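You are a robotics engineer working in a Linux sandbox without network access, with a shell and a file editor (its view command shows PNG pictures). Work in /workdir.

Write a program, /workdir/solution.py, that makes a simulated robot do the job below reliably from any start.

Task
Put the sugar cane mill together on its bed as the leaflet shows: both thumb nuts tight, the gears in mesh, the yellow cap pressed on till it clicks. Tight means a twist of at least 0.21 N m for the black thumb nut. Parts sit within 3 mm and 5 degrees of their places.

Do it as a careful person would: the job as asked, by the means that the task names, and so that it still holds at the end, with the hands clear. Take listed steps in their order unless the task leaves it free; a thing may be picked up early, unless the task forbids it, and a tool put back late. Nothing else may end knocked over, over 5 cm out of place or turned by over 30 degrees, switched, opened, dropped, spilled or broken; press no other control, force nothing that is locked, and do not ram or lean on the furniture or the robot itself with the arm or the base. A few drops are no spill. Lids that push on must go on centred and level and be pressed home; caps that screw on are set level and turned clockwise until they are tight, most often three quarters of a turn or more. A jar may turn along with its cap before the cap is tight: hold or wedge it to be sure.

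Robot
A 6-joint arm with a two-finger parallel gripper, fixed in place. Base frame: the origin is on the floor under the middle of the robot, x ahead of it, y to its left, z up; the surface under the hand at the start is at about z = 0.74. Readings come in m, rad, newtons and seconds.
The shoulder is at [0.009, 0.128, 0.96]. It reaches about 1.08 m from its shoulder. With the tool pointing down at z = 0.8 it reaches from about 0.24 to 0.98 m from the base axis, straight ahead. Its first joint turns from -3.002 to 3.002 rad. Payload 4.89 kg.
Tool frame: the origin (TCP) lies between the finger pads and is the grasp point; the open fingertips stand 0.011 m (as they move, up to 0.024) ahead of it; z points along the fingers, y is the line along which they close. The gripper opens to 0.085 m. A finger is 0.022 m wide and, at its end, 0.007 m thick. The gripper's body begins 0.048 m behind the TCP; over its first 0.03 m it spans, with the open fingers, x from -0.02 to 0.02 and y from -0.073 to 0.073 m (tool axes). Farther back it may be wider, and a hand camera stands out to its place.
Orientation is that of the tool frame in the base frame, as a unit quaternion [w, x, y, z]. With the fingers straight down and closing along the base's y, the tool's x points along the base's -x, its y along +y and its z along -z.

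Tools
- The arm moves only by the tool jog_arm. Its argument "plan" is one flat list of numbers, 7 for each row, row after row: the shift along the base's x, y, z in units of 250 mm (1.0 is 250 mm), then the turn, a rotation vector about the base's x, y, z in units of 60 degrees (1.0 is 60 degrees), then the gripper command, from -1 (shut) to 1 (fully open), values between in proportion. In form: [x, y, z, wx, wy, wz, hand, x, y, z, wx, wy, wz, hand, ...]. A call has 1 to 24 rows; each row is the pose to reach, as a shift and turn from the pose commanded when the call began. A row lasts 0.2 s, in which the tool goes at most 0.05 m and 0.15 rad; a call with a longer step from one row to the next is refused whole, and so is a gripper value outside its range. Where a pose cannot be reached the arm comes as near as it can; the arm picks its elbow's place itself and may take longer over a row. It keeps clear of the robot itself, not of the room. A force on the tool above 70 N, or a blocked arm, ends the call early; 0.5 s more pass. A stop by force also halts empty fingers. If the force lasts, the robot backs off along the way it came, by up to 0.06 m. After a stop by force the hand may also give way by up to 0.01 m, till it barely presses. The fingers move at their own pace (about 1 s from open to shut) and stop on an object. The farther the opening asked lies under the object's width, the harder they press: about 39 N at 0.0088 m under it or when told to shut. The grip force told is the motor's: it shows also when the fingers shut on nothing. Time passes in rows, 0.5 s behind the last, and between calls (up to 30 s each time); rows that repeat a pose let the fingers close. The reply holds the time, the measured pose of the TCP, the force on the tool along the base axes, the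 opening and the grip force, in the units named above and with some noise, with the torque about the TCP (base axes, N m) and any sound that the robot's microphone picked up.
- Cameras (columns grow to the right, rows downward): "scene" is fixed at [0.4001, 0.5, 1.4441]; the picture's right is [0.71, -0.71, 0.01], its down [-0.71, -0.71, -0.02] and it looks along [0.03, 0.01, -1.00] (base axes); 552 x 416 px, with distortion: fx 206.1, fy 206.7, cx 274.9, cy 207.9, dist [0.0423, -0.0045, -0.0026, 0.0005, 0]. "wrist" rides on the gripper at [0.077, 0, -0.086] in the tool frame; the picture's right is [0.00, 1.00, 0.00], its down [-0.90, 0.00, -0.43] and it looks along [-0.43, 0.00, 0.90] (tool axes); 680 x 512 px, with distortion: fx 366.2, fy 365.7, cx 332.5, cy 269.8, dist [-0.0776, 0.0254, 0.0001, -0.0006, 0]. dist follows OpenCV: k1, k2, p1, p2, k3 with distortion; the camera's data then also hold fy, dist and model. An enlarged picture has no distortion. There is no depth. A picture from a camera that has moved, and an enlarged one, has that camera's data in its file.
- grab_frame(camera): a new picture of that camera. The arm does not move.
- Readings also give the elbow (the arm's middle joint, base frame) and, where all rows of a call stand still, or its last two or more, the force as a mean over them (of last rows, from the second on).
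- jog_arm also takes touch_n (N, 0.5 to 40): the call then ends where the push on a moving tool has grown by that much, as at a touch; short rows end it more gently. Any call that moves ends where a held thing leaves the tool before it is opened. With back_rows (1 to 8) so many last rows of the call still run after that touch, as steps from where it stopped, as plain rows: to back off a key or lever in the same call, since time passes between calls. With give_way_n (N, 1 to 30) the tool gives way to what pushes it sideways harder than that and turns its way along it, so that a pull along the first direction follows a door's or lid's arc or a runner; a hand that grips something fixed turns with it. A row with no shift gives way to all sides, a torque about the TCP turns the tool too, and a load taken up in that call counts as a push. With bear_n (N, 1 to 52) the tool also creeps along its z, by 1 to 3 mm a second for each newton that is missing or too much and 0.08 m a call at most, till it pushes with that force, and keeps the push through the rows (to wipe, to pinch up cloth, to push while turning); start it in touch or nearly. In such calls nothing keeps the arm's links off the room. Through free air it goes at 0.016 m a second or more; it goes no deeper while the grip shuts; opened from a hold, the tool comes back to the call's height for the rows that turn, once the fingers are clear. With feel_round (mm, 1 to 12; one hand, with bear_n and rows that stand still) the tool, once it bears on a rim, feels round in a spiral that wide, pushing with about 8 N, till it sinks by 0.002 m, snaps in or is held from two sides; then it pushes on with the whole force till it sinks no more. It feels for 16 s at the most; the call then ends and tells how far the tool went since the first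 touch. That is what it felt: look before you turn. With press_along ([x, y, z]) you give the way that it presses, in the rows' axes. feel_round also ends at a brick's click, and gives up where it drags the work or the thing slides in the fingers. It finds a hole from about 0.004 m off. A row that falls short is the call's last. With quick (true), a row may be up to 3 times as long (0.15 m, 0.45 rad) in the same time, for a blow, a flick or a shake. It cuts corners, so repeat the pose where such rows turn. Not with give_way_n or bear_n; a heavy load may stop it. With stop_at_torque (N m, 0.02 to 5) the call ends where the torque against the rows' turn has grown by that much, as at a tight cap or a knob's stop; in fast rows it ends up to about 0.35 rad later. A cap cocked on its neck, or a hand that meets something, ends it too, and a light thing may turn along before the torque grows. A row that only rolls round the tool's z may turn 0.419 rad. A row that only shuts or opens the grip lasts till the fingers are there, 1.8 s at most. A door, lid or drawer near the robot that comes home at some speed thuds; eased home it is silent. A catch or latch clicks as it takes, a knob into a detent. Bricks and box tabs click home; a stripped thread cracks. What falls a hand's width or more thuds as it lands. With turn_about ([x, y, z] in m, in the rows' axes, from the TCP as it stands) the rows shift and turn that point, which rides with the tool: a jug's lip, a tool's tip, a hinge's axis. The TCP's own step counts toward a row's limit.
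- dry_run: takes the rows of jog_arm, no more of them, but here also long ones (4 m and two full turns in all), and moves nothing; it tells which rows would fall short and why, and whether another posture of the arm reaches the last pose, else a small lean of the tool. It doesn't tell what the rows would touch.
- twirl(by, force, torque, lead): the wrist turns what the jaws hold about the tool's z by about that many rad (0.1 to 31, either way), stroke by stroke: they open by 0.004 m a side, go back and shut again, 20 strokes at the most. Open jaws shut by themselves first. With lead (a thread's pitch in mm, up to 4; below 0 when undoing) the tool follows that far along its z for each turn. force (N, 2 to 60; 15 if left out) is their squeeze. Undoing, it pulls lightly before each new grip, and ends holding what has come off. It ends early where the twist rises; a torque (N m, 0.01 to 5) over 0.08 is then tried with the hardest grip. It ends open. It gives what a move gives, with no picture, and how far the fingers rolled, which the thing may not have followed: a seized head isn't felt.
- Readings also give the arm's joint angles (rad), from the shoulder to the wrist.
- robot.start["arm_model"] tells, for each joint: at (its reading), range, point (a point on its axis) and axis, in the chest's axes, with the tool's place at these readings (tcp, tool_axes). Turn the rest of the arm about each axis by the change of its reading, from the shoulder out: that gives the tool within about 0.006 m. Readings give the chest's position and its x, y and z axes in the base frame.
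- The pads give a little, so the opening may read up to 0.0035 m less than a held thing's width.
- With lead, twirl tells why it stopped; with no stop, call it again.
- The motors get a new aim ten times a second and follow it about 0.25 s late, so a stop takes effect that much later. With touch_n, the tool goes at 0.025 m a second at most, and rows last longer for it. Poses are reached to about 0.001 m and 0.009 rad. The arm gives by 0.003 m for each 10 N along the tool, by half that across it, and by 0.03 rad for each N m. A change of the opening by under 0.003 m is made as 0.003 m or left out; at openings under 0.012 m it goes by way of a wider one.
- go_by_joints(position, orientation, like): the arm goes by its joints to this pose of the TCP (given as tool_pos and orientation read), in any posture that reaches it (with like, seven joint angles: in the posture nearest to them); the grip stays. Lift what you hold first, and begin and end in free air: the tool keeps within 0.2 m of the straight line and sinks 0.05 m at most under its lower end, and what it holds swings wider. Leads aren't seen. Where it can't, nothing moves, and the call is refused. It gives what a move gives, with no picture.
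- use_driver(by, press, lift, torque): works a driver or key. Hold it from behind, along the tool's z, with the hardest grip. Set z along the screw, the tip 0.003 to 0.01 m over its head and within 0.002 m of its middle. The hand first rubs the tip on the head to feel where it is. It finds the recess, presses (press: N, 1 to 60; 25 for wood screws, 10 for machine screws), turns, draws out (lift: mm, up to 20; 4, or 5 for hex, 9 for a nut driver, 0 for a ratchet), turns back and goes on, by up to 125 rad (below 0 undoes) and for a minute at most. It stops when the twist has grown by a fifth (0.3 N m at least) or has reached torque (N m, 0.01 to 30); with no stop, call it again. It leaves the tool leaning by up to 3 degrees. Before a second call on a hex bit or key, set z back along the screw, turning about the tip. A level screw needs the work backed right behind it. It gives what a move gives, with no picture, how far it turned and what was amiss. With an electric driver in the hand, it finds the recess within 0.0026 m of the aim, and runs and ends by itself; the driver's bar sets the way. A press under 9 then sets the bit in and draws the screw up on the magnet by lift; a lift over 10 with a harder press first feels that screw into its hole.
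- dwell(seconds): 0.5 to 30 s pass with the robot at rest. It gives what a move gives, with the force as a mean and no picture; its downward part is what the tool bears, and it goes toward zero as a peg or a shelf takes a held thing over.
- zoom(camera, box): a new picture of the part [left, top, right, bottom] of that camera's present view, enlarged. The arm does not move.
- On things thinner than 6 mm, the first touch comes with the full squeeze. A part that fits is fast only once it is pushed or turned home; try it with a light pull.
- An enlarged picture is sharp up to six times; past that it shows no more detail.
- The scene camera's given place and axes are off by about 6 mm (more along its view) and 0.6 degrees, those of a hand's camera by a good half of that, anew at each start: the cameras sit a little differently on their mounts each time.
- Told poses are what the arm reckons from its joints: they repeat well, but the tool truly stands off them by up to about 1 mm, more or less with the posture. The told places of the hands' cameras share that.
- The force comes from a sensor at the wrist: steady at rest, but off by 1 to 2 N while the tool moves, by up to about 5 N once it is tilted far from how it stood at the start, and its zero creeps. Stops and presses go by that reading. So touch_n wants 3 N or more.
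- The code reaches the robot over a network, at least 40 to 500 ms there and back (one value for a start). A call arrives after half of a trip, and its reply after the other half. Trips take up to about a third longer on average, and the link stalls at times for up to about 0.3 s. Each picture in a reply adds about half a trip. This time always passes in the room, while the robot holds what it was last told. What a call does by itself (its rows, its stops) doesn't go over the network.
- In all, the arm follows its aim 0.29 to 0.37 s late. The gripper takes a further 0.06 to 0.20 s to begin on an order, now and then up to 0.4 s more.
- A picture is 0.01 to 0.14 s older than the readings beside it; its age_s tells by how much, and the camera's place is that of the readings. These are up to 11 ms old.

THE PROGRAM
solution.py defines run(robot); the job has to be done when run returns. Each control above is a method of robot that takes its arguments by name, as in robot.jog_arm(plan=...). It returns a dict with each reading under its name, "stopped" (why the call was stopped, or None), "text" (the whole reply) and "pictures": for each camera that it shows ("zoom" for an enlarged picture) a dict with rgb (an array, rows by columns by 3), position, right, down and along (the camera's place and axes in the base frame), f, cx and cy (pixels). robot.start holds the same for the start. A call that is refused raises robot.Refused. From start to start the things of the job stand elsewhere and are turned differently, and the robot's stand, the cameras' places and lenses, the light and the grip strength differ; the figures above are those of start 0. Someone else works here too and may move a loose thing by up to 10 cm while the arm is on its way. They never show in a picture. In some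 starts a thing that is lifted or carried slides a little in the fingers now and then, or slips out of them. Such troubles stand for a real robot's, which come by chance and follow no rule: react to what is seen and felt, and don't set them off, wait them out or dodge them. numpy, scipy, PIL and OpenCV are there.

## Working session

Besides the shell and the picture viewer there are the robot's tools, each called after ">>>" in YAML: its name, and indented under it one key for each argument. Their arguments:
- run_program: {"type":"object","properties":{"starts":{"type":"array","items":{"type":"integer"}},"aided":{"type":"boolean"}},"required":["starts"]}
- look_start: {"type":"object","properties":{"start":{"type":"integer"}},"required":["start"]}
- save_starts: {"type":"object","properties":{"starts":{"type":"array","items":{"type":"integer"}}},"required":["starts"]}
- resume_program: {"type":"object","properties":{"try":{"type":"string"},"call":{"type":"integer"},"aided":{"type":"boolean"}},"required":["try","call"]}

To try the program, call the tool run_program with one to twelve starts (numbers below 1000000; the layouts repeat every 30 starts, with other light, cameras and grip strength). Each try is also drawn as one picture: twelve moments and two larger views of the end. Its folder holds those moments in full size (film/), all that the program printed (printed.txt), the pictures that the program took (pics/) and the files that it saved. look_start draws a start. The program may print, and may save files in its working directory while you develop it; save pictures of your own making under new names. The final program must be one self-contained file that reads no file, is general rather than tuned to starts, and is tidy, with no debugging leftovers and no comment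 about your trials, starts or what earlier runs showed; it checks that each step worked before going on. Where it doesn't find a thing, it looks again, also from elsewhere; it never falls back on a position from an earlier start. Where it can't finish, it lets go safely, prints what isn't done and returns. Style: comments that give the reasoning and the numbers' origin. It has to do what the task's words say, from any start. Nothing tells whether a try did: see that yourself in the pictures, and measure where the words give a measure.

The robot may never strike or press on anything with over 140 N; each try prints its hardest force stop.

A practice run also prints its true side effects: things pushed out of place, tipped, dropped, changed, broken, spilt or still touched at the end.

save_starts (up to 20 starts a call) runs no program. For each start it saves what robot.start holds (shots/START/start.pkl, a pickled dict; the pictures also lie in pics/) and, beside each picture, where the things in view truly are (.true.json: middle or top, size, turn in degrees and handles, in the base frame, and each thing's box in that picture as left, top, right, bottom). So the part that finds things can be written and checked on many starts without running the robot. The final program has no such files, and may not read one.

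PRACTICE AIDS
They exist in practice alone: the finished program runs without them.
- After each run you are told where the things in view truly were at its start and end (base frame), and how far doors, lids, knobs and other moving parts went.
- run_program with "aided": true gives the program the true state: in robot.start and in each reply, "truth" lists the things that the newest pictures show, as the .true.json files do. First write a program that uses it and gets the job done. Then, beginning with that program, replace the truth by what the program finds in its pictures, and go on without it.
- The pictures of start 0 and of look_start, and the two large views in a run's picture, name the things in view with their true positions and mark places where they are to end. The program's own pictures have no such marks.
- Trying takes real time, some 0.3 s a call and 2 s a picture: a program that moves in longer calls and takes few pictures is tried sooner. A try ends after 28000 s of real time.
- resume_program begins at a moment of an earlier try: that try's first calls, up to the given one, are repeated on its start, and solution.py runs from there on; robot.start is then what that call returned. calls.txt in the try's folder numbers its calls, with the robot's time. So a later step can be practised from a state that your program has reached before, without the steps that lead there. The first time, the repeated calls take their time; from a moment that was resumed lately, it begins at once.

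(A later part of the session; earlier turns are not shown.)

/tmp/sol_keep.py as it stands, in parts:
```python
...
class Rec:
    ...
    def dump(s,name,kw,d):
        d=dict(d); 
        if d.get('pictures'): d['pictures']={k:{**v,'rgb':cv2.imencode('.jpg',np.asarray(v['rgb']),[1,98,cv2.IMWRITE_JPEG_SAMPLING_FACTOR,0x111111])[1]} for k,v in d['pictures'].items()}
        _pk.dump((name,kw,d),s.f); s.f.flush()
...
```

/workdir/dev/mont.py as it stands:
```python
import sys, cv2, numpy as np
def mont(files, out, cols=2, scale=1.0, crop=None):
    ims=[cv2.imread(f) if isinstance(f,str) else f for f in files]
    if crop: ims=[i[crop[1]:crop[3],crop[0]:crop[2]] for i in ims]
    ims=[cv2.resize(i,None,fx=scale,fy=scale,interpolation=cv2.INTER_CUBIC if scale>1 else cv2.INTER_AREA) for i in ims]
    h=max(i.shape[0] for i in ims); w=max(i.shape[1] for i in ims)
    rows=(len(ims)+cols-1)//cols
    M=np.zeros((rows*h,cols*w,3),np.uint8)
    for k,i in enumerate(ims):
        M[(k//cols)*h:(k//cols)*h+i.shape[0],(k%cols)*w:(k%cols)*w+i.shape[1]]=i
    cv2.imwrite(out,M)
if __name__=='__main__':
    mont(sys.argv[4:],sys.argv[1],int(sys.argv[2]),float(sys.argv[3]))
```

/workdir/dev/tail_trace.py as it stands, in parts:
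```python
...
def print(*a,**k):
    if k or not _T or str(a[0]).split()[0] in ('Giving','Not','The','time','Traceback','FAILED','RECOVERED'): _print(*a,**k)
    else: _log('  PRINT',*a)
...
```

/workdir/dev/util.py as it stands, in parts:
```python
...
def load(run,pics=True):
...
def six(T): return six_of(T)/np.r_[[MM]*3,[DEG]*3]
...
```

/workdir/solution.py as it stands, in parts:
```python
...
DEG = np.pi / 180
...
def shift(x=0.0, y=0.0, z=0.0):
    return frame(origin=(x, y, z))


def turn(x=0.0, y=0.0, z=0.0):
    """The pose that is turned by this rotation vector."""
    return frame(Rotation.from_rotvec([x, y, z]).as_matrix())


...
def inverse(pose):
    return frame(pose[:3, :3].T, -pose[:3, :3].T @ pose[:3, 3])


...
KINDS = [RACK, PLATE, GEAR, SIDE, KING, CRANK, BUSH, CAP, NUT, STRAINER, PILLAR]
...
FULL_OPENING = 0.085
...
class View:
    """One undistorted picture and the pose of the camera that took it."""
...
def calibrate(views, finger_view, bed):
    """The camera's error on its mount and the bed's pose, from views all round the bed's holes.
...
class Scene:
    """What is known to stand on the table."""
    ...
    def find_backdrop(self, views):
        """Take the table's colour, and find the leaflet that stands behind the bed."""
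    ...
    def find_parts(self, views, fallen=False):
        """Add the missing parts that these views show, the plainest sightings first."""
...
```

```bash
cd /workdir && cat src/40_arm.py src/60_scene.py src/80_look.py
```

```text
# ---------------------------------------------------------------------------- the arm

ROW_SHIFT, ROW_TURN, MOST_ROWS = 0.048, 0.14, 24     # just inside what jog_arm allows
NEAREST = 0.46                                       # a tool nearer to the first joint folds the arm far back
JOINTS = [0, 1, 3, 4, 5, 6]                          # the third of the seven readings is a dummy


class Arm:
    """Moves, grips and pictures, with the latest readings."""

    def __init__(self, robot):
        self.robot = robot
        self.model = {key: np.array(value) for key, value in robot.start["arm_model"].items()}
        self.chest = frame(np.array(robot.start["chest axes"]).T, robot.start["chest position"])
        self.foot = carry(self.chest, self.model["point"][0])
        self.mount, self.mount_error = MOUNT, np.eye(4)     # where the camera is told to sit, and how far it is off
        self.heard = ""
        # The TCP's readings are off the camera's told places by a steady fraction of a millimetre.
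        # The camera's have more digits, so the readings are brought into line with them.
        self.bias = np.zeros(3)
        self.pairs = []         # for each picture, the TCP's reading and the camera's told place
        self.read(robot.start)
        self.grip = 2 * min(self.opening / FULL_OPENING, 1.0) - 1
        self.frame_size = np.array(robot.start["pictures"]["wrist"]["rgb"].shape[1::-1])
        self.lens = robot.start["pictures"]["wrist"]

    def read(self, reply):
        w, x, y, z = reply["orientation"]
        self.reading = frame(Rotation.from_quat([x, y, z, w]).as_matrix(), reply["tool_pos"])
        self.pose = shift(*self.bias) @ self.reading
        self.joints = np.array(reply["joint angles"])[JOINTS]
        self.opening = reply["gripper_width"]
        self.squeeze = reply["gripper_force"]
        self.heard += str(reply.get("heard") or "")
        return reply

    def forward(self, joints):
        """The tool's pose at these joint angles, and each joint's axis and a point on it."""
        pose, axes, points = self.chest, [], []
        for k, angle in zip(JOINTS, joints):
            point, axis = self.model["point"][k], self.model["axis"][k]
            axes.append(pose[:3, :3] @ axis)
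            points.append(carry(pose, point))
            pose = pose @ shift(*point) @ turn(*axis * (angle - self.model["at"][k])) @ shift(*-point)
        return pose @ frame(self.model["tool_axes"].T, self.model["tcp"]), np.array(axes), np.array(points)

    @staticmethod
    def ease(joints):
        """How far a posture is from an awkward one; below zero if it is awkward.

        The robot's mast and body are in the way of an arm that is turned far to the right, leant back or
        folded under. The other limits are the stretched elbow, the wrist's singular line and the roll's stops.
        """
        base, shoulder, elbow, _, wrist, roll = joints
        return min(base + 1.78, shoulder + 0.25, 2.6 - elbow, 3.25 - shoulder - elbow,
                   elbow - 0.3, 1.17 - abs(wrist - np.pi / 2), 2.85 - abs(roll))

    def solve(self, target, slack=0.0):
        """Joint angles for a pose in the start's elbow-up posture, or None if it is more awkward than `slack`."""
        joints = self.model["at"][JOINTS].astype(float)
        home = self.forward(joints)[0]
        joints[0] += wrap(heading(target[:3, 3] - self.foot) - heading(home[:3, 3] - self.foot))
        joints[5] += wrap(joints[0] - self.model["at"][0] - heading(target[:3, 1]) + heading(home[:3, 1]))
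        for _ in range(25):
            pose, axes, points = self.forward(joints)
            error = np.r_[target[:3, 3] - pose[:3, 3], turn_between(pose, target)]
            if np.abs(error).max() < 1e-4:
                break
            slopes = np.c_[np.cross(axes, pose[:3, 3] - points), axes].T
            step = np.linalg.solve(slopes.T @ slopes + 1e-5 * np.eye(6), slopes.T @ error)
            joints += step / max(1.0, np.abs(step).max() / 0.5)
        else:
            return None
        joints[5] = wrap(joints[5])
        return joints if self.ease(joints) > -slack else None

    def jog(self, steps, **options):
        """Run rows, each a shift and a rotation vector from where the tool is aimed now."""
        rows = np.c_[np.array(steps) / np.repeat([0.25, 60 * DEG], 3), np.full(len(steps), self.grip)]
        return self.read(self.robot.jog_arm(plan=rows.ravel().tolist(), **options))

    def outwards(self, pose):
        """The level vector from the arm's first joint to a pose."""
        return (pose[:3, 3] - self.foot) * (1, 1, 0)

    def way_to(self, start, end, speed):
        """Poses 0.2 s apart on the way to `end`: straight, but not across the arm's own foot."""
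        joints, final = self.solve(start), self.solve(end)
        joints = self.joints if joints is None else joints
        # Roll the way round that the wrist's stops allow.
        roll = None if final is None else (final[5] - joints[5]) - (final[0] - joints[0])
        least = min(NEAREST, *(np.linalg.norm(self.outwards(pose)) for pose in (start, end)))

        def at(share):
            pose = between(start, end, share, roll)
            out = self.outwards(pose)
            return shift(*out * max(0.0, least / np.linalg.norm(out) - 1)) @ pose

        rough = [at(share) for share in np.linspace(0, 1, 11)]
        rows = max(max(apart(a, b) / min(0.2 * speed, ROW_SHIFT), np.linalg.norm(turn_between(a, b)) / ROW_TURN)
                   for a, b in zip(rough, rough[1:]))
        # Eased rows peak at 1.5 times their mean length.
        share = np.linspace(0, 1, int(1.5 * 10 * rows) + 2)
        return [at(s) for s in share ** 2 * (3 - 2 * share)]

    def follow(self, poses, **options):
        """Run through poses, the first of which is where the tool is; the reason for an early end, if any."""
        for k in range(0, len(poses) - 1, MOST_ROWS):
            base = poses[k]
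            reply = self.jog([np.r_[pose[:3, 3] - base[:3, 3], turn_between(base, pose)]
                              for pose in poses[k + 1:k + 1 + MOST_ROWS]], **options)
            if reply["stopped"] or "out of reach" in reply["text"]:
                return reply["stopped"] or "out of reach"
        return None

    def move(self, *targets, speed=0.2):
        """Go straight from pose to pose through free air."""
        poses = [self.pose]
        for target in targets:
            poses += self.way_to(poses[-1], target, speed)[1:]
        ended = self.follow(poses + poses[-1:])
        if ended:
            raise Setback(f"a move ended early: {ended}")

    def feel(self, way, step=1 * MM, force=3.0):
        """Go by the vector `way` in short rows until something is touched; whether it was."""
        count = int(np.ceil(np.linalg.norm(way) / step))
        ended = self.follow([shift(*way * k / count) @ self.pose for k in range(count + 1)], touch_n=force)
        if ended and "force on the tool changed" not in ended:
            raise Setback(f"a move ended early: {ended}")
        return bool(ended)

    def set_opening(self, opening):
        self.grip = float(np.clip(2 * opening / FULL_OPENING - 1, -1, 1))
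        self.jog(np.zeros((2, 6)))

    def picture(self, point=None, span=None):
        """An enlarged hand camera picture `span` wide round a point, or the whole view."""
        box = np.r_[0, 0, self.frame_size]
        if point is not None:
            seen = carry(inverse(self.pose @ self.mount @ self.mount_error), point)
            middle = seen[:2] / seen[2] * self.lens["f"] + (self.lens["cx"], self.lens["cy"])
            half = self.frame_size / 2 * np.clip(span / seen[2] * self.lens["f"] / self.frame_size[0], 1 / 6, 1)
            middle = np.clip(middle, half, self.frame_size - half)
            box = np.r_[middle - half, middle + half]
        reply = self.robot.zoom(camera="wrist", box=[int(round(edge)) for edge in box])
        view = View(reply["pictures"]["zoom"], self.mount_error, self.opening, self.mount)
        self.pairs.append((self.reading, view.told[:3, 3]))
        self.bias = self.bias + 0.3 * (view.tool[:3, 3] - self.reading[:3, 3] - self.bias)
        self.pose = view.tool
        return view

    def find_mount(self):
        """Work out where this robot's camera is told to sit, from pictures taken with the hand turned all ways.

        A mount that differs from the usual one turns with the hand, while the readings' bias does not.
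        """
        slopes = np.vstack([np.c_[np.eye(3), reading[:3, :3]] for reading, _ in self.pairs])
        misses = np.concatenate([told - (reading @ MOUNT)[:3, 3] for reading, told in self.pairs])
        # Against readings that are good to 0.2 mm, the bias is some 0.5 mm and a mount may differ by 3 mm.
        prior = np.diag(np.repeat([0.2 / 0.5, 0.2 / 3], 3) ** 2)
        self.bias, change = np.linalg.solve(slopes.T @ slopes + prior, slopes.T @ misses).reshape(2, 3)
        self.mount = shift(*change) @ MOUNT

# ---------------------------------------------------------------------------- the work place

# Edge agreement: true parts reach 0.5 to 0.9 (fine teeth from afar 0.45), bare table stays under 0.35.
SURE, LIKELY, CHANCE = 0.62, 0.42, 0.35
PLAIN = (RACK, PLATE, GEAR)       # nothing else has their colour and size


class Scene:
    """What is known to stand on the table."""

    def __init__(self, bed):
        self.bed = Thing(BED, bed)
        self.level = bed[2, 3] - FLOOR_HEIGHT
        slab = Shape(plain_boxes=[np.r_[TABLE_XS, TABLE_YS, -0.02, -0.01] / MM])
        self.table = Thing(slab, raised(bed, -FLOOR_HEIGHT))
        self.leaflet = None
        self.loose, self.fitted = [], []
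        self.doubtful = []          # found, but not yet seen from near by
        self.mistaken = []          # found, but not there when seen from near by
        self.failed = []            # tool poses at which a grasp did not work
        self.white = np.ones(3, np.float32)

    def things(self, but=None):
        every = [self.bed, self.leaflet, *self.fitted, *self.loose]
        return [thing for thing in every if thing is not None and thing is not but]

    def grid(self, step, inset=0.0):
        """Places over the table but not under the leaflet, at height zero."""
        xs, ys = (spaced(low + inset, high - inset, step) for low, high in (TABLE_XS, TABLE_YS))
        places = carry(self.bed.pose, np.stack(np.meshgrid(xs, ys, -FLOOR_HEIGHT), -1).reshape(-1, 3))
        if self.leaflet:
            x, y, _ = carry(inverse(self.leaflet.pose), places).T
            places = places[(np.abs(x) > 0.215) | (y < 0)]
        return places * (1, 1, 0)

    def supports(self, fallen):
        """Places where parts may rest: on the table, and after a fall on top of the things there too."""
        tops = [thing.skin[thing.distance(thing.skin + 2 * MM * UP) > 1.9 * MM]
                for thing in self.things(self.leaflet) if fallen]
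        return np.vstack([self.grid(4 * MM) + self.level * UP, *tops])

    def missing(self, kind):
        return kind.count - sum(part.kind is kind for part in self.loose + self.fitted)

    def forget(self, part):
        self.loose.remove(part)
        if part in self.doubtful:
            self.doubtful.remove(part)
            self.mistaken.append(part)

    def find_backdrop(self, views):
        """Take the table's colour, and find the leaflet that stands behind the bed."""
        places = (self.grid(0.01, 0.01) + self.level * UP)[:, None]
        colours = np.vstack([sample(view.rgb, view.pixels(places))[view.inside(view.pixels(places))] for view in views])
        # Bare table is most of what is seen and lighter than nearly all the rest.
        self.white = np.median(colours[colours.sum(1) > np.percentile(colours.sum(1), 40)], axis=0).astype(np.float32)
        poses = [self.bed.pose @ shift(0, 0.2, -FLOOR_HEIGHT) @ turn(z=yaw) @ turn(x=LEAFLET_SLOPE)
                 for yaw in np.arange(-15, 16, 1.5) * DEG]
        score, pose = search(views, LEAFLET, poses, offsets_within(0.13, 4 * MM), [self.bed], blur=2.5)
        if score > 0.3:
            pose = fit(views, LEAFLET, pose, [4 * MM, 4 * MM, 1e-4, 1e-4, 1e-4, 0.03], shift(*pose[:3, 3]), [self.bed])
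            self.leaflet = Thing(LEAFLET, pose)

    def find_parts(self, views, fallen=False):
        """Add the missing parts that these views show, the plainest sightings first."""
        found = {}
        for threshold, kind in itertools.product((SURE, LIKELY, CHANCE), KINDS):
            # Each part that is added explains more of the pictures, so the search for the rest is renewed.
            key = kind, len(self.loose)
            if key not in found:
                found[key] = self.sightings(views, kind, fallen)
            self.accept(found[key], CHANCE if kind in PLAIN else threshold, fallen)

    def sightings(self, views, kind, fallen, near=None):
        """Agreements and poses at which a missing part of this kind may be: anywhere, or close by a point."""
        def possible(guess):
            """Whether any of a guess's turns (every tenth is tried) is free; colour alone may be 6 mm out."""
            poses = [pose for poses in guess[1] for pose in poses[len(poses) // 2 % 10::10]]
            return not all(self.clash(kind.at(pose), things + sure, 6 * MM) for pose in poses)

        found, sure, things = [], [], self.things()
        if not self.missing(kind):
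            return found
        region, tries = self.supports(fallen), 3 if fallen else kind.count + 4
        if near is not None:
            region = region[np.linalg.norm((region - near)[:, :2], axis=1) < 0.02 + kind.shape.size]
            tries = 3 if kind.shape.size > 0.035 else 1
        for cue in kind.cues if fallen else kind.cues[:1]:
            # The floor and the walls share the parts' colours. A pillar's top may be seen against them all the same.
            paint = Paint(views, cue.colours, self.white, things, None if cue is PILLAR.cues[0] else self.table)
            # Seen from afar, a fallen part's edges fit poorly, so its colour counts too. A lying pillar's always do.
            worth = 0.5 if fallen and near is None else 0.3 * (cue is PILLAR.cues[1])
            tilts = itertools.takewhile(lambda _: len(sure) < self.missing(kind), cue.tilts)
            guesses = (guess for tilt in tilts for guess in itertools.islice(
                filter(possible, candidates(paint, kind, cue, kind.resting(tilt), region)), tries))
            # Of a long part's many tilts, colour alone can rule out most.
            if len(cue.tilts) > 12:
                guesses = sorted(guesses, key=first)[-10:]
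            for share, ends in guesses:
                score, pose = max((settle(views, kind, poses, things, 6 * MM) for poses in ends), key=first)
                part, guess = kind.at(pose), kind.at(ends[0][0])
                DEBUG(kind.name, np.arccos(guess.pose[2, 2] * 0.99999), score, pose)
                # A fit that has drifted off its support has caught on something else, unless it is a propped part.
                drift = abs(part.skin[:, 2].min() - guess.skin[:, 2].min())
                if drift < 4 * MM or fallen and (drift < 8 * MM or score > SURE):
                    doubt = 0.03 * (not upright(guess.pose)) + self.sunk(part)
                    found.append((score + worth * (share - 0.55) - doubt, part))
                    # Unless parts have fallen, a sure sighting needs no second explanation.
                    if score > SURE and not fallen:
                        sure.append(part)
        return found

    def sunk(self, part):
        """What a supposed part's agreement is marked down by: 0.03 for each millimetre too far into the table."""
        return 0.03 * max(0.0, (self.level - part.skin[:, 2].min()) / MM - 1.5)

    def accept(self, sightings, threshold, fallen):
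        """Take the best sightings that fit in with all else as parts; any but the plainest await a closer look."""
        for score, part in sorted(sightings, key=first, reverse=True):
            kind = part.kind
            refuted = any(other.kind is kind and apart(other.pose, part.pose) < 6 * MM for other in self.mistaken)
            if score > threshold and self.missing(kind) and not refuted and not self.clash(part, self.things()):
                part.score = score
                self.loose.append(part)
                if score < 0.7 and kind not in PLAIN or fallen:
                    self.doubtful.append(part)

    def confirm(self, part, views, reach=4 * MM):
        """Refine a loose part's pose; whether it is there."""
        score, pose = settle(views, part.kind, [part.pose], self.things(part), reach)
        DEBUG("confirm " + part.kind.name, 0, score, inverse(part.pose) @ pose)
        there = score > (LIKELY if upright(part.pose) else CHANCE)
        if there:
            part.pose = pose
        return there

    def study(self, part, views):
        """Work out afresh how a part lies, from close views all round it; whether it is there."""
        self.loose.remove(part)
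        things = self.things()
        score, pose = settle(views, part.kind, [part.pose], things, 6 * MM)
        options = [(score - 0.03 * (not upright(pose)) - self.sunk(part.kind.at(pose)), part.kind.at(pose)),
                   *self.sightings(views, part.kind, True, part.middle)]
        self.loose.append(part)
        options = [(score, other.pose) for score, other in options if score > LIKELY and not self.clash(other, things)]
        DEBUG("confirm study " + str(sorted([(round(float(s), 2), round(np.arccos(p[2, 2] * .99999) / DEG)) for s, p in options])[::-1][:6]), 0, score, inverse(part.pose) @ pose)
        if options:
            part.pose = max(options, key=first)[1]
            # A pillar's ends are alike, and it is easiest to stand up by the one nearer to the robot.
            if part.kind is PILLAR and part.pose[:3, 2] @ (3 * UP - part.middle) < 0:
                part.pose = part.pose @ about(part.shape.middle, (np.pi, 0, 0))
        return bool(options)

    def moved(self, views, but=None):
        """The loose parts that these views should show and do not."""
        sights = {part: [view for view in views if self.in_full_view(part, view)] for part in self.loose}
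        return [part for part, seen in sights.items() if part is not but and seen and not self.confirm(part, seen)]

    def in_full_view(self, part, view):
        """Whether most of a part's edges are in a picture, with nothing known in front of them."""
        eye = view.pose[:3, 3]
        every = part.shape.edges(carry(inverse(part.pose), eye), 5 * view.pixel_size(part.middle))
        blockers = in_the_way(view, part.middle, part.shape.size, self.things(part))
        return len(view.edges(part.shape, part.pose, blockers)) > 0.75 * len(every)

    @staticmethod
    def clash(part, things, depth=3 * MM):
        """Whether a supposed part would reach into a thing by more than the pictures can be wrong."""
        centres = carry(part.pose, [cloud.mean(0) for cloud in part.shape.clouds])
        return any(min(thing.distance(part.skin).min(), part.distance(thing.skin).min()) < -depth
                   or thing.distance(centres).min() < 3 * MM - depth for thing in things
                   if np.linalg.norm(thing.middle - part.middle) < thing.shape.size + part.shape.size)


def DEBUG(*a):
    pass


# ---------------------------------------------------------------------------- looking round

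# Changes to a wanted view, the smallest first: their cost, turn, pitch and the factor on its distance.
VIEW_CHANGES = sorted((abs(yaw) + 3 * abs(pitch) + 4 * (factor - 1), yaw, pitch, factor) for yaw, pitch, factor
                      in itertools.product(np.arange(-5, 6) * 0.5, np.arange(-5, 4) * 0.15, (1, 1.25)))
ALL_ROUND = (2.1, 0, -2.1)


def aimed(point, distance, yaw, pitch):
    """The tool's pose that puts a point in the middle of the camera's view, at this distance."""
    axes = hand_down(yaw, pitch)
    camera = axes @ MOUNT
    return shift(*(point - camera[:3, 3] - distance * camera[:3, 2])) @ axes


class Lookout:
    """Takes the hand about the table, and keeps the scene up to date with what its camera sees."""

    def __init__(self, arm):
        self.arm, self.scene = arm, None
        self.bearings = itertools.cycle((0.8, -0.8, 1.6, -1.6, 0.0))
        self.bearing = 0.0          # of the next looks, from straight outwards; it changes after a setback
        self.surveys = 0

    def room(self, slack=0.0):
        return Room(self.arm, self.scene.things(), self.scene.level, slack)

    def travel(self, end, hold=None):
        """Go to a pose over whatever is in the way; with a part, by the route where a slip does least harm."""
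        # An arm that stands awkwardly has to be let out through postures that are as bad.
        room = self.room(slack=max(0.0, 0.05 - self.arm.ease(self.arm.joints)))
        hand = hand_shape(round(self.arm.opening, 3)), np.eye(4)
        for margin in (0.012, 0.006) if hold else (0.03, 0.01):
            if hold:
                route = Chart(self.scene, room).route(end, [hand, (hold.part.shape, hold.pose)], margin)
            else:
                route = room.route([end], [hand], margin)
            if route:
                return self.arm.move(*route[1:])
        raise Setback("no clear way was found")

    def look(self, point, distance, span, yaw=0.0, pitch=0.0, part=None):
        """A picture of a point, from as near to the view asked for as leaves `part` in sight and the hand room."""
        room, least, best = self.room(), np.inf, None
        for cost, more_yaw, more_pitch, factor in VIEW_CHANGES:
            pose = aimed(point, distance * factor, heading(point) + yaw + more_yaw, pitch + more_pitch)
            if cost < least and room.gap(hand_shape(FULL_OPENING), pose, 0.03) == 0.03 and room.reaches(pose):
                if part:
                    points, eye = part.skin[::20], (pose @ MOUNT)[:3, 3]
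                    cost += 5 * np.any([thing.hides(points, eye, 0) for thing in self.scene.things(part)], 0).mean()
                if cost < least:
                    least, best = cost, pose
        if best is None:
            raise Setback("no place to look from was found")
        if np.abs(best - self.arm.pose).max() > 0.01:
            self.travel(best)
        if self.arm.opening < FULL_OPENING - 3 * MM:
            self.arm.set_opening(FULL_OPENING)
        return self.arm.picture(point, span)

    def bed_guesses(self):
        """Places to look for the bed: green areas in the scene camera's picture, then all round the robot."""
        picture = self.arm.robot.grab_frame(camera="scene")["pictures"]["scene"]
        yield from (pose[:3, 3] for pose in green_patches(View(picture), TABLE_NOMINAL + FLOOR_HEIGHT))
        for angle in heading(self.arm.pose[:3, 3]) + np.array([0, 0.6, 1.2, -0.6, -1.2]):
            yield np.array([0.68 * np.cos(angle), 0.68 * np.sin(angle), TABLE_NOMINAL + FLOOR_HEIGHT])

    def find_bed(self):
        """The bed's pose to a few millimetres. The hand keeps above anything that could stand on the table."""
        for point in self.bed_guesses():
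            poses = (aimed(point, 0.45, heading(point), pitch) for pitch in (0.1, 0, -0.2, 0.3))
            pose = next((pose for pose in poses if self.arm.solve(pose) is not None), None)
            if pose is not None:
                self.arm.move(pose)
                view = self.arm.picture(point, 0.6)
                for patch in green_patches(view, point[2]):
                    # The spout faces the robot, and the middle hole lies 17.5 mm behind the tray's middle.
                    guess = patch @ turn(z=np.pi * (patch[:3, 1] @ point < 0)) @ shift(y=17.5 * MM)
                    score, bed = search([view], BED, [guess @ turn(z=yaw * DEG) for yaw in range(-8, 9)],
                                        offsets_within(0.03, 2 * MM))
                    if score > 0.4:
                        return bed
        raise Setback("the bed was not seen")

    def set_up(self):
        """Find the bed, calibrate the camera on it and find the parts."""
        arm = self.arm
        arm.mount_error = np.eye(4)
        self.scene = Scene(self.find_bed())
        bed = self.scene.bed.pose
        middle = carry(bed, (0, -0.015, 0))
        back = heading(bed[:3, 1]) - heading(middle) + 0.2 * self.bearing
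        views = [self.look(middle, 0.3, 0.25, back + yaw) for yaw in (0, 1.5, 2.6, -2.6, -1.5)]
        views.append(self.look(middle, 0.36, 0.25, back, -0.4))
        arm.find_mount()
        arm.mount_error, bed = calibrate(views, arm.picture(carry(arm.pose, (0.011, 0, -0.005)), 0.125), bed)
        self.scene = Scene(bed)
        self.take_stock()

    def survey(self):
        """Overlapping pictures of the whole table, aimed differently each time."""
        bed, views, odd = self.scene.bed.pose, [], self.surveys % 2
        xs = (-0.52, -0.28, 0, 0.28, 0.52) if odd else (-0.45, -0.15, 0.15, 0.45)
        for x, y in [(x, -0.13 - 0.04 * odd) for x in xs] + [(x, 0.12) for x in xs[::-1]]:
            point = carry(bed, (x, y, -FLOOR_HEIGHT))
            yaw = heading(bed[:3, 1]) - 0.6 * x - heading(point) + 0.3 * odd + 0.3 * self.bearing
            views.append(self.look(point, 0.46, 0.62, yaw, 0.3 if odd else 0.15))
        self.surveys += 1
        self.scene.find_backdrop(views)
        self.scene.mistaken.clear()
        return views

    def take_stock(self, near=None):
        """Look for the missing parts: round the point where one was lost, if any, then twice all over the table."""
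        scene = self.scene
        for sweep in (1, 2) if near is None else (0, 1, 2):
            if sweep == 0:
                near = near * (1, 1, 0) + scene.level * UP
                views = [self.look(near, 0.38, 0.5, self.bearing + yaw, 0.15) for yaw in ALL_ROUND]
                # What fell may have knocked something else.
                for part in scene.moved(views):
                    self.check(part)
            else:
                views = self.survey()
            # A false sighting may have stood in the way of a true one, so each refusal earns another search.
            for _ in range(3):
                fallen = near is not None or sweep == 2
                scene.find_parts(views, fallen)
                if all([self.check(part, fallen) for part in scene.doubtful[:]]):
                    break
            if not any(map(scene.missing, KINDS)):
                return

    def check(self, part, fallen=False):
        """Measure a loose part from near by; if it is not there, forget it."""
        def view(yaw):
            return self.look(part.middle, 0.28, 0.07 + 2.4 * part.shape.size, self.bearing + yaw, part=part)

        scene = self.scene
        # One view cannot tell which way up a fallen part is, nor how high it is propped.
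        if fallen or not upright(part.pose):
            there = scene.study(part, [view(yaw) for yaw in ALL_ROUND])
        else:
            there = any(scene.confirm(part, [view(yaw)], 0.012) for yaw in (0, 1.4))
        if not there:
            scene.forget(part)
        elif part in scene.doubtful:
            scene.doubtful.remove(part)
        return there

    def inspect(self, part):
        """Measure a part and what stands round it, any of which may have been moved; whether it is there."""
        scene = self.scene
        for other in scene.moved([self.look(part.middle, 0.28, 0.36, self.bearing, part=part)], part) + [part]:
            if other in scene.loose and not self.check(other):
                self.take_stock(other.middle)
        if part in scene.loose and part.kind in SQUARES and upright(part.pose):
            shape, step = SQUARES[part.kind]
            view = self.arm.picture(carry(part.pose, shape.middle), 0.05)
            poses = [part.pose @ turn(z=yaw) for yaw in np.arange(0, 89 * DEG, step)]
            score, pose = search([view], shape, poses, offsets_within(0.8 * MM, 0.4 * MM), blur=2.5)
            DEBUG("square", 0, score, inverse(part.pose) @ pose)
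            part.pose = frame(pose[:3, :3], part.pose[:3, 3])
        return part in scene.loose

    def on_place(self, place, view):
        """The part that a picture shows on a place or above it on its shaft, or None."""
        kind, things = place.kind, self.scene.things()
        yaws = {KING: (0, 22, 45, 67), SIDE: (0, 22, 45, 67), GEAR: range(-15, 15, 3), CRANK: range(-12, 13)}
        # The plate may hang on a roller's neck at one end and be down at the other.
        tilts = range(-4, 5) if kind is PLATE else (0,)
        poses = [place.pose @ turn(y=tilt * DEG, z=yaw * DEG) for yaw in yaws.get(kind, (0,)) for tilt in tilts]
        offsets = offsets_within(0.5 * MM, 0.5 * MM) + spaced(-1 * MM, place.mouth, 0.5 * MM)[:, None, None] * UP
        pose = search([view], kind.shape, poses, offsets.reshape(-1, 3), things, blur=2.5)[1]
        spread = [0.3 * MM, 0.3 * MM, 1 * MM, 0.003, 0.003 * len(tilts), 0.03 if kind.period else 1e-4]
        pose = fit([view], kind.shape, pose, spread, pose @ shift(*kind.shape.middle), things, (3, 2, 1))
        score = search([view], kind.shape, [pose], things=things)[0]
        DEBUG("on_place " + kind.name, 0, score, inverse(place.pose) @ pose)
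        return kind.at(pose) if score > LIKELY else None
```

```bash
cd /workdir && ls dev && cat dev/t_plan.py dev/t_drops.py dev/tail_trace.py dev/build.sh
```

```text
base0.py
bed0.py
beds.pkl
build.sh
cal13.pkl
cal7.pkl
cal7b.pkl
cal7c.pkl
ed.py
head.py
layout.py
lib.py
mc
meas.py
meas2.py
meas3.py
mkdrop.sh
mkslip.sh
mont.py
replay.py
scene_0.pkl
scene_1.pkl
scene_10.pkl
scene_11.pkl
scene_12.pkl
scene_13.pkl
scene_14.pkl
scene_15.pkl
scene_16.pkl
scene_17.pkl
scene_19.pkl
scene_3.pkl
scene_4.pkl
scene_5.pkl
scene_6.pkl
scene_7.pkl
scene_8.pkl
scene_9.pkl
scenes_bak
showlog.py
src_bak1
src_bak2
src_bak3
src_bak4
src_bak5
src_bak6
src_bak7
state_0.pkl
state_1.pkl
state_10.pkl
state_11.pkl
state_12.pkl
state_13.pkl
state_14.pkl
state_15.pkl
state_16.pkl
state_17.pkl
state_2.pkl
state_3.pkl
state_4.pkl
state_5.pkl
state_6.pkl
state_7.pkl
state_8.pkl
state_9.pkl
t_absent.py
t_bed.py
t_bias.py
t_bias2.py
t_bias3.py
t_cal.py
t_cal2.py
t_cal3.py
t_calls.py
t_case.py
t_col.py
t_crank.py
t_crank2.py
t_crop.py
t_drops.py
t_fall.py
t_fall2.py
t_fall3.py
t_find.py
t_inhand.py
t_k2.py
t_kind.py
t_mc.py
t_place.py
t_plan.py
t_plate.py
t_redo.py
t_right.py
t_show.py
t_sight.py
t_sight2.py
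t_slips.py
t_state.py
t_truth.py
tail_drop.py
tail_exp.py
tail_slip.py
tail_survey.py
tail_survey2.py
tail_trace.py
truth.py
util.py
vis0.py
from util import *
import time,lib
class R: pass
PATHS=[]
def arm_of(s):
    run=[r for r in glob.glob(f'/workdir/runs/0[01][27]_start{s}') if '007' in r or '012' in r][0]
    f=open(run+'/rec.pkl','rb'); n,kw,d=pickle.load(f)
    for v in d['pictures'].values(): v['rgb']=cv2.imdecode(v['rgb'],1)
    r=R(); r.start=d; r.Refused=KeyError; return r
def goto(arm,T):
    j=arm.solve(T); assert j is not None; arm.pose=T; arm.joints=j
def desc(plan):
    T=plan.part.pose@plan.grasp.tool
    return f'{plan.part.kind.name} worth {plan.worth:.1f} lean {lean(T[:3,2])/DEG:.0f}->{lean((plan.goal@plan.grasp.tool)[:3,2])/DEG:.0f} w {plan.grasp.width*1e3:.0f} slide {np.linalg.norm(plan.slide)*1e3:.0f}'+' DRAG'*(not plan.grasp.lifts)+' lying'*(not upright(plan.goal))
class Fake(Job):
    def take(s,plan):
        s.plan=plan; goto(s.arm,shift(*plan.slide)@plan.part.pose@plan.grasp.tool); s.scene.loose.remove(plan.part)
    def route(s,goal,h):
        g=s.plan.grasp; s.arm.opening=g.width; hold=Hold.__new__(Hold); hold.arm,hold.part,hold.grasp,hold.pose=s.arm,s.plan.part,g,inverse(g.tool); out=[]
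        s.arm.move=lambda *p:out.extend(p); t=time.time()
        try: s.lookout.travel(raised(goal,h+.015)@g.tool,hold)
        except Setback: return None
        PATHS.append((s.plan.part.kind.name,time.time()-t,[carry(inverse(s.scene.bed.pose)@p@hold.pose,[hold.part.shape.middle,(0,0,0)]) for p in [s.arm.pose]+out]))
        return [round((p[2,3]-s.scene.level)*1e3) for p in out]
    def put_down(s,goal):
        print('    stage',desc(s.plan),s.route(goal,0)); s.scene.loose.append(s.plan.part.kind.at(goal))
    def let_go(s,*a):
        print('    stage',desc(s.plan)); return s.plan.part.kind.at(s.plan.goal)
    def go_at(s,place):
        if not any(p.kind is place.kind for p in s.scene.loose): print('   none',place.kind.name); return True
        plan=s.plan_for(place)
        if plan is None: return False
        s.take(plan); r=s.route(plan.goal,place.mouth)
        if plan.worth<2 or plan.slide.any() or r is None: print('    fit',desc(plan),r)
        s.scene.fitted.append(place.kind.at(plan.goal)); return True
def job_of(s):
    B,L,parts=pickle.load(open(f'/workdir/dev/scene_{s}.pkl','rb')); J=Fake(arm_of(s))
    sc=J.lookout.scene=Scene(B); sc.leaflet=Thing(LEAFLET,L); sc.loose=[KINDS[k].at(p) for k,p in parts]
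    J.lookout.set_up=lambda:None; J.lookout.inspect=lambda p:True; return J
if __name__=='__main__':
  lib.MOST_GOES=4
  for s in map(int,sys.argv[1:]):
    J=job_of(s); print('== start',s); t0=time.time()
    try: J.assemble()
    except GiveUp as e: print('  GIVEUP',e)
    print('   total',round(time.time()-t0),'routing',round(sum(p[1] for p in PATHS)))
    im=np.full((700,1300,3),255,np.uint8); px=lambda p:(int(650+p[0]*1e3),int(380-p[1]*1e3))
    B=J.scene.bed.pose
    for th in job_of(s).scene.things():
        for q in carry(inverse(B),th.skin[::3]): cv2.circle(im,px(q),1,(200,200,200),-1)
    for i,(n,t,P) in enumerate(PATHS):
        col=tuple(int(c) for c in np.random.RandomState(i).randint(0,200,3))
        for a,b in zip(P,P[1:]): cv2.line(im,px(a[0]),px(b[0]),col,1,cv2.LINE_AA)
        last=None
        for a,b in zip(P,P[1:]+[P[0]]):
            if np.linalg.norm((a[0]-b[0])[:2])>.01: cv2.putText(im,(n[:4] if last is None else '')+f' {a[1][2]*1e3+34:.0f}',px(a[0]),0,.4,col,1); last=a
    cv2.imwrite(f'/tmp/p{s}.png',im); PATHS.clear()
import re,glob,numpy as np
for f in sorted(glob.glob('/workdir/runs/0*/trace.txt')):
    L=open(f).read().splitlines(); kind=None
    for i,l in enumerate(L):
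        m=re.search(r'\] take <(.*?) at',l)
        if m: kind=m.group(1); ti=i
        m=re.search(r'\] take_stock \[(.*?)\]',l)
        if m and kind and any('left the' in x or 'leaves' in x or 'slip' in x for x in L[ti:i]):
            p=np.array(m.group(1).split(),float); q=None
            for x in L[i:]:
                mm=re.search(r"check -> \(True, '<"+kind+r" \[(.*?)\] tilt (\d+)",x)
                if mm: q=np.array(mm.group(1).split(),float); t=mm.group(2)
                if 'take_stock ->' in x: miss=x.split('->')[1]; break
            print(f[14:-10],kind.ljust(12),p,'->',q,'' if q is None else f'd {np.linalg.norm((q-p)[:2]):.0f} tilt {t}',miss); kind=None
RESUME=None
_T={}
def _log(*a):
    r=_T['robot']; print(f"[{r.n:4d} {r.time:6.0f}]",*a,file=_T['f'],flush=True)
def _six(T): return six_of(T)/np.r_[[MM]*3,[DEG]*3]
def DEBUG(name,tilt,score,pose):
    if name.split()[0] in ('confirm','square','on_place','in'): _log('     ',name,round(float(score),2),_six(pose).round(1))
def _bedxy(p): return (carry(inverse(_T['job'].scene.bed.pose),p)*1e3).round(0)
def _d(a):
    if isinstance(a,Plan):
        T=a.part.pose@a.grasp.tool
        return f'<{a.part.kind.name} at {_bedxy(a.part.middle)} worth {a.worth:.1f} lean {lean(T[:3,2])/DEG:.0f} w {a.grasp.width*1e3:.0f} open {a.opening*1e3:.0f} slide {np.linalg.norm(a.slide)*1e3:.0f} lifts {a.grasp.lifts} goal_up {a.goal is not None and upright(a.goal)}>'
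    if isinstance(a,Thing): return f'<{a.kind.name} {_bedxy(a.middle)} tilt {np.arccos(np.clip(a.pose[2,2],-1,1))/DEG:.0f}>'
    if isinstance(a,Place): return a.kind.name
    if isinstance(a,np.ndarray): return str(_bedxy(a if a.ndim==1 else a[:3,3]))
    return str(a)[:30]
def _trace(cls,name,after=None,before=True):
    fn=getattr(cls,name)
    def w(self,*a,**k):
        if before: _log(name,*map(_d,a),k or '')
        try: r=fn(self,*a,**k)
        except Setback as e: _log('  !!',name,e); raise
        if after: _log('  ',name,'->',after(self,r,*a))
        return r
    setattr(cls,name,w)
def _save(job):
    sc=job.scene
    if sc is None or not job.places or job.hold: return
    _pk.dump(dict(mount=job.arm.mount,M=job.arm.mount_error,bias=job.arm.bias,B=sc.bed.pose,white=sc.white,L=sc.leaflet and sc.leaflet.pose,parts=[[(KINDS.index(p.kind),p.pose) for p in l] for l in (sc.loose,sc.fitted)],
        places=[(p.tried,p.done,p.fastened) for p in job.places],lost=job.lost_at),open(f'state_{job.robot.n}.pkl','wb'))
def _load(job,path):
    d=_pk.load(open(path,'rb')); job.arm.mount_error,job.arm.bias=d['M'],d['bias']; job.arm.mount=d.get('mount',MOUNT); sc=job.lookout.scene=Scene(d['B']); sc.white=d['white']; sc.leaflet=Thing(LEAFLET,d['L'])
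    sc.loose,sc.fitted=[[KINDS[k].at(p) for k,p in l] for l in d['parts']]; job.places=[Place(d['B'],*s) for s in STEPS]; job.lost_at=d['lost']
    for p,s in zip(job.places,d['places']): p.tried,p.done,p.fastened=s
_init=Job.__init__
def _i(self,robot): _init(self,robot); _T['job']=self
Job.__init__=_i
_ch=Job.clear_hand
def _c(self): _save(self); _ch(self)
Job.clear_hand=_c
for _n in ('go_at','take','put_down','square_up','make_way','in_place'): _trace(Job,_n)
_trace(Job,'grip',lambda s,r,*a:(round(s.arm.opening*1e3,1),s.arm.squeeze,(_six(inverse(a[0].part.pose@a[0].grasp.tool)@s.arm.pose)).round(1)),False)
_trace(Job,'lower',lambda s,r,p,g:(r,_six(inverse(g)@s.hold.thing.pose).round(1)),False)
_trace(Job,'carry_over',lambda s,r,g,h:_six(inverse(raised(g,h))@s.hold.thing.pose).round(1),False)
_trace(Job,'tighten',lambda s,r,g:(r,round(s.hold.height(g)*1e3,1)),False)
_trace(Job,'press_home',lambda s,r:(r,s.arm.heard,s.robot.last['force']),False)
_trace(Lookout,'take_stock',lambda s,r,*a:[k.name for k in KINDS if s.scene.missing(k)])
_trace(Lookout,'survey'); _trace(Lookout,'inspect')
_trace(Lookout,'check',lambda s,r,p,*a:(r,_d(p)),False)
_trace(Lookout,'set_up',lambda s,r:(_six(s.arm.mount_error),_six(s.scene.bed.pose),_six(s.arm.mount@inverse(MOUNT))[:3]),False)
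_feel=Arm.feel
def _f(self,way,step=1*MM,force=3.0):
    p=self.pose; r=_feel(self,way,step,force)
    if r: _log('      touch after',round(apart(p,self.pose)*1e3,1),'of',round(np.linalg.norm(way)*1e3,1),'at',force,'N')
    return r
Arm.feel=_f
_print=print
def print(*a,**k):
    if k or not _T or str(a[0]).split()[0] in ('Giving','Not','The','time','Traceback','FAILED','RECOVERED'): _print(*a,**k)
    else: _log('  PRINT',*a)
_run=run
def run(robot):
    robot=Rec(robot); _T.update(robot=robot,f=open('trace.txt','w'))
    if RESUME:
        Job.set_up=lambda self:_load(self,RESUME) or True
        _go=Job.go_at; Job.go_at=lambda self,place:place.done or _go(self,place)
    try: _run(robot)
    except Exception: print(_tb.format_exc())
    print('time',robot.time,'calls',robot.n)
#!/bin/bash
# build.sh TAIL : dev build; build.sh final : the real program
cd /workdir
cat src/*.py > dev/lib.py
if [ "$1" = final ]; then
  python3 - <<'P'
import re
s=open('/workdir/dev/lib.py').read()
s=s.replace('def DEBUG(*a):\n    pass\n\n\n','')
s=''.join(l for l in s.splitlines(True) if not re.match(r' *(DEBUG\(|part\.score = )',l))
assert 'DEBUG' not in s
open('/workdir/solution.py','w').write(s)
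P
else cat dev/lib.py dev/head.py "$@" > solution.py; fi
python3 -m py_compile solution.py
```

```bash
cd /workdir && cat src/30_vision.py | sed -n 1,80p; cat dev/t_cal.py dev/util.py; ls runs/023_start20/pics | head -50; cat runs/023_start20/pics/474_zoom.json; sed -n 300,345p runs/023_start20/calls.txt
```

```text
# ---------------------------------------------------------------------------- pictures

class View:
    """One undistorted picture and the pose of the camera that took it."""

    def __init__(self, picture, mount_error=np.eye(4), opening=None, mount=MOUNT):
        axes = np.array([picture["right"], picture["down"], picture["along"]]).T
        self.told = frame(Rotation.from_matrix(axes).as_matrix(), picture["position"])
        self.pose = self.told @ mount_error
        self.tool = self.told @ inverse(mount)
        self.focal = picture["f"]
        self.centre = np.array([picture["cx"], picture["cy"]])
        self.rgb = np.asarray(picture["rgb"])
        self.size = np.array(self.rgb.shape[1::-1])
        self.hand = [] if opening is None else [Thing(hand_shape(round(opening, 4), False), self.tool)]
        self._cache = {}

    def cached(self, key, make):
        if key not in self._cache:
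            self._cache[key] = make()
        return self._cache[key]

    def project(self, seen):
        """Pixels of points given in the camera's axes."""
        return seen[..., :2] / np.maximum(seen[..., 2:], 1e-3) * self.focal + self.centre

    def pixels(self, points):
        return self.project(carry(inverse(self.pose), points))

    def inside(self, pixels):
        return ((pixels > 2) & (pixels < self.size - 3)).all(-1)

    def on_plane(self, pixels, height):
        """Where the rays through these pixels meet the level plane at this height."""
        flat = (np.asarray(pixels, float) - self.centre) / self.focal
        rays = np.concatenate([flat, np.ones_like(flat[..., :1])], -1) @ self.pose[:3, :3].T
        return self.pose[:3, 3] + rays * (height - self.pose[2, 3]) / np.minimum(rays[..., 2:], -1e-3)

    def pixel_size(self, point):
        return np.linalg.norm(point - self.pose[:3, 3]) / self.focal

    def shows(self, point):
        """Whether a point is in the picture and not behind the fingers."""
        return bool(self.inside(self.pixels(point))) and not any(
            hand.hides(point[None], self.pose[:3, 3], 0)[0] for hand in self.hand)

    def outlines(self, thing):
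        """The top height and the outline in pixels of each of a thing's solids."""
        def make():
            found = []
            for cloud in thing.shape.clouds:
                points = carry(thing.pose, cloud)
                seen = carry(inverse(self.pose), points)
                pixels = self.project(seen[seen[:, 2] > 0.02])
                if len(pixels) > 2:
                    found.append((points[:, 2].max(), cv2.convexHull(np.round(pixels).astype(np.int32))))
            return found
        return self.cached((thing.shape, thing.pose.tobytes()), make)

    def heights(self, things, colours, within):
        """For each pixel, how high the tallest known solid in it stands: what is lower may be hidden.

        Things of these colours count as 2 m high, and so does all beyond the thing `within`, if one is given.
        """
        heights = np.full(self.rgb.shape[:2], 0 if within is None else 2, np.float32)
        solids = [(2.0 if thing.kind and colours & thing.kind.colours else top, corners)
                  for thing in [*self.hand, *things, within] if thing for top, corners in self.outlines(thing)]
        for top, corners in sorted(solids, key=first):
            cv2.fillConvexPoly(heights, corners, float(top))
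        return cv2.dilate(heights, np.ones((5, 5)))

    def paint(self, colours, white):
        """Where the picture shows any of some of the parts' colours; `white` is the table's colour.

        The limits lie between the parts' measured spreads of log colour ratio and of lightness.
        """
        def make():
            rgb = cv2.blur(self.rgb.astype(np.float32), (3, 3)) / white + 0.02
            red, blue = np.log(rgb[..., 0] / rgb[..., 1]), np.log(rgb[..., 2] / rgb[..., 1])
            light = rgb.mean(2)
# replay the recorded set-up calls through the current code
from util import *
import lib,time
class Replay:
    Refused=KeyError
    def __init__(s,L): s.L=L; s.start=L[0][2]; s.i=0
    def __getattr__(s,name):
        def call(**kw):
            s.i+=1; assert s.L[s.i][0]==name,(s.i,name,s.L[s.i][0]); return s.L[s.i][2]
        return call
def head(run,n=30):
    out=[]; f=open(run+'/rec.pkl','rb')
    for _ in range(n):
        nm,kw,d=pickle.load(f)
        for v in (d.get('pictures') or {}).values(): v['rgb']=cv2.imdecode(v['rgb'],1)
        out.append((nm,kw,d))
    return out
if __name__=='__main__':
  Lookout.take_stock=lambda s:None
  for run in sys.argv[1:]:
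    L=head(run); arm=Arm(Replay(L)); lk=Lookout(arm); t=time.time()
    try: lk.set_up()
    except AssertionError as e: print(run,'diverged',e); continue
    print(run[-12:],'mount',six(arm.mount@inverse(MOUNT))[:3],'bias',arm.bias*1e3,'err',six(arm.mount_error),'bed',six(lk.scene.bed.pose),round(time.time()-t,1))
    print('      was',[l.split('set_up ->')[1].strip() for l in open(run+'/trace.txt') if 'set_up ->' in l])
import sys,pickle,glob; sys.path.insert(0,'/workdir/dev')
from lib import *
from mont import mont
np.set_printoptions(precision=2,suppress=True,linewidth=200)
def load(run,pics=True):
    if not str(run).startswith('/'): run=glob.glob(f'/workdir/runs/{int(run):03d}_*')[0]
    out=[]; f=open(run+'/rec.pkl','rb')
    while True:
        try: n,kw,d=pickle.load(f)
        except EOFError: return out
        if pics and d.get('pictures'):
            for v in d['pictures'].values(): v['rgb']=cv2.imdecode(v['rgb'],1)
        out.append((n,kw,d))
def overlay(view,items,k=1.5,gamma=0.8):
    im=cv2.resize((255*(view.rgb[...,::-1]/255.)**gamma).astype(np.uint8),None,fx=k,fy=k,interpolation=cv2.INTER_CUBIC)
    for it in items:
        E,pose=it[:2]; col=it[2] if len(it)>2 else (255,0,255)
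        if isinstance(E,Shape): E=view.edges(E,pose)
        for u in view.pixels(carry(pose,E[:,:3])): cv2.circle(im,tuple(np.round(((u+.5)*k-.5)*16).astype(int).tolist()),14,col,-1,cv2.LINE_AA,4)
    return im
def views_of(run,mount=np.eye(4)):
    V=[];w=0.085
    for n,kw,d in load(run):
        w=d.get('gripper_width',w)
        if n=='zoom': v=View(d['pictures']['zoom'],mount,w); v.w=w; v.truth=d.get('truth'); V.append(v)
    return V
def survey_of(s):
    import os
    if os.path.exists(f'/workdir/runs/012_start{s}'):
        M,B,n=pickle.load(open(f'/workdir/runs/012_start{s}/cal.pkl','rb')); V=views_of(f'/workdir/runs/012_start{s}',M)
        return V[-n:],B,V
    M,B=pickle.load(open('/workdir/dev/cal7c.pkl','rb'))[s]
    V=views_of(f'/workdir/runs/007_start{s}',M)
    return V[-15:-7],B,V
def cases(run,what):
    C=[c for c in pickle.load(open(f'/workdir/runs/{run}/cases.pkl','rb')) if c['what']==what]
    for c in C:
        c['view']=View({**c['meta'],'rgb':cv2.imread(c['pic'])[...,::-1].copy()},c['M'],c['opening']); c['kind']=KINDS[c['kind']]
        c['things']=[Thing(BED,p) if k=='bed' else Thing(LEAFLET,p) if k=='leaflet' else KINDS[k].at(p) for k,p in c['things']]
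    return C
def six(T): return six_of(T)/np.r_[[MM]*3,[DEG]*3]
def near_truth(c,p): return min(c['truth'],key=lambda t:np.linalg.norm(np.array(t['centre'])-p))
000_scene.json
000_scene.png
000_wrist.json
000_wrist.png
001_scene.json
001_scene.png
003_zoom.json
003_zoom.png
006_zoom.json
006_zoom.png
008_zoom.json
008_zoom.png
011_zoom.json
011_zoom.png
017_zoom.json
017_zoom.png
020_zoom.json
020_zoom.png
022_zoom.json
022_zoom.png
023_zoom.json
023_zoom.png
026_zoom.json
026_zoom.png
028_zoom.json
028_zoom.png
031_zoom.json
031_zoom.png
034_zoom.json
034_zoom.png
036_zoom.json
036_zoom.png
039_zoom.json
039_zoom.png
041_zoom.json
041_zoom.png
044_zoom.json
044_zoom.png
047_zoom.json
047_zoom.png
049_zoom.json
049_zoom.png
052_zoom.json
052_zoom.png
054_zoom.json
054_zoom.png
055_zoom.json
055_zoom.png
059_zoom.json
059_zoom.png
{"position": [0.3175, -0.619, 1.004], "right": [0.9943, -0.1068, 0.0032], "down": [-0.0979, -0.898, 0.429], "along": [-0.0429, -0.4268, -0.9033], "f": 1199.3, "cx": 339.6, "cy": 267.5, "age_s": 0.072}300 769.7 s jog_arm
301 774.8 s jog_arm
302 774.9 s zoom
303 780.8 s jog_arm
304 783.7 s jog_arm
305 783.8 s zoom
306 787.2 s jog_arm
307 787.3 s zoom
308 821.3 s jog_arm
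309 824.2 s jog_arm
310 824.3 s zoom
311 827.2 s jog_arm
312 827.3 s zoom
313 830.6 s jog_arm
314 830.7 s zoom
315 834.1 s jog_arm
316 834.2 s zoom
317 837.6 s jog_arm
318 837.7 s zoom
319 844.5 s jog_arm
320 845.4 s jog_arm
321 845.5 s zoom
322 849.2 s jog_arm
323 849.3 s zoom
324 852.6 s jog_arm
325 852.7 s zoom
326 856.1 s jog_arm
327 856.2 s zoom
328 859.0 s jog_arm
329 859.1 s zoom
330 883.3 s jog_arm
331 884.4 s jog_arm
332 884.5 s zoom
333 890.2 s jog_arm
334 890.3 s zoom
335 896.0 s jog_arm
336 896.1 s zoom
337 927.7 s jog_arm
338 927.8 s zoom
339 933.8 s jog_arm
340 933.9 s zoom
341 939.6 s jog_arm
342 939.7 s zoom
343 945.4 s jog_arm
344 945.5 s zoom
345 981.0 s jog_arm
```

```bash
cd /workdir && cp -r src dev/src_bak8 && cp solution.py dev/solution_023.py && cat > dev/t_frompics.py <<'E'
from util import *
import json,time,lib
def pic(run,n):
    d=json.load(open(f'/workdir/runs/{run}/pics/{n:03d}_zoom.json')); d['rgb']=cv2.imread(f'/workdir/runs/{run}/pics/{n:03d}_zoom.png')[...,::-1].copy(); return d
def nums(run): return sorted(int(f.split('/')[-1][:-9]) for f in glob.glob(f'/workdir/runs/{run}/pics/*_zoom.png'))
def setup(run,bed):
    N=nums(run); V=[View(pic(run,n),np.eye(4),FULL_OPENING) for n in N[1:8]]
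    M,B=calibrate(V[:6],V[6],bed); sc=Scene(B); S=[View(pic(run,n),M,FULL_OPENING) for n in N[8:16]]
    sc.find_backdrop(S); sc.find_parts(S); return M,sc
if __name__=='__main__':
    run='023_start20'; print(nums(run))
    M,sc=setup(run,shift(.332,-.615,.774)@turn(z=-135*DEG)); print(six(M),six(sc.bed.pose),six(inverse(sc.bed.pose)@sc.leaflet.pose))
    for p in sc.loose: print(p.kind.name,p.middle*1e3)
    pickle.dump((M,sc.bed.pose,sc.leaflet.pose,sc.white,[(KINDS.index(p.kind),p.pose) for p in sc.loose]),open('/tmp/s20.pkl','wb'))
E
cd dev && python t_frompics.py; ls ../shots
```

```text
[3, 6, 8, 11, 17, 20, 22, 23, 26, 28, 31, 34, 36, 39, 41, 44, 47, 49, 52, 54, 55, 59, 66, 76, 78, 79, 83, 95, 97, 100, 104, 106, 109, 112, 113, 116, 120, 121, 123, 125, 128, 130, 134, 136, 139, 144, 145, 148, 154, 162, 164, 165, 168, 175, 182, 184, 185, 189, 198, 201, 204, 207, 209, 212, 216, 217, 220, 227, 234, 237, 238, 239, 242, 249, 256, 258, 259, 260, 264, 270, 277, 280, 281, 282, 285, 291, 299, 301, 302, 305, 310, 321, 323, 324, 327, 338, 340, 342, 345, 349, 351, 355, 357, 359, 361, 363, 366, 368, 370, 372, 374, 378, 380, 382, 384, 387, 389, 391, 395, 397, 399, 401, 403, 406, 408, 410, 414, 418, 421, 423, 425, 428, 430, 433, 436, 438, 441, 443, 446, 448, 450, 452, 455, 457, 459, 461, 465, 469, 472, 474]
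[-0.59  2.09 -1.93 -0.07  0.1  -0.17] [ 332.82 -613.98  774.23   -0.     -0.   -134.99] [ 31.86 197.85 -33.98  62.    -0.51  -0.84]
rack [ 579.81 -408.27  750.05]
top plate [  39.93 -871.16  744.98]
gear [  72.97 -658.95  751.23]
gear [ 186.24 -942.7   751.17]
gear [-142.24 -809.62  751.19]
side roller [ 454.59 -257.98  792.51]
side roller [ 318.05 -433.39  792.23]
king roller [ 664.12 -214.09  806.04]
crank [ 236.03 -533.58  768.86]
bush [ 206.44 -438.46  750.22]
bush [ 350.75 -334.38  750.22]
bush [ 775.63 -339.66  750.16]
cap [ 123.19 -718.65  748.08]
thumb nut [ 152.5  -583.78  747.56]
thumb nut [ 196.4  -757.    747.71]
strainer [ 352.36 -759.77  750.57]
pillar [ 696.12 -408.32  775.37]
pillar [ 535.43 -625.99  775.28]
0
1
10
11
12
13
14
15
16
17
18
19
2
3
4
5
6
7
8
9
```

>>> save_starts:
  starts: [20]

```text
shots/20: start.pkl, pics/000_scene.true.json, pics/000_wrist.true.json
```

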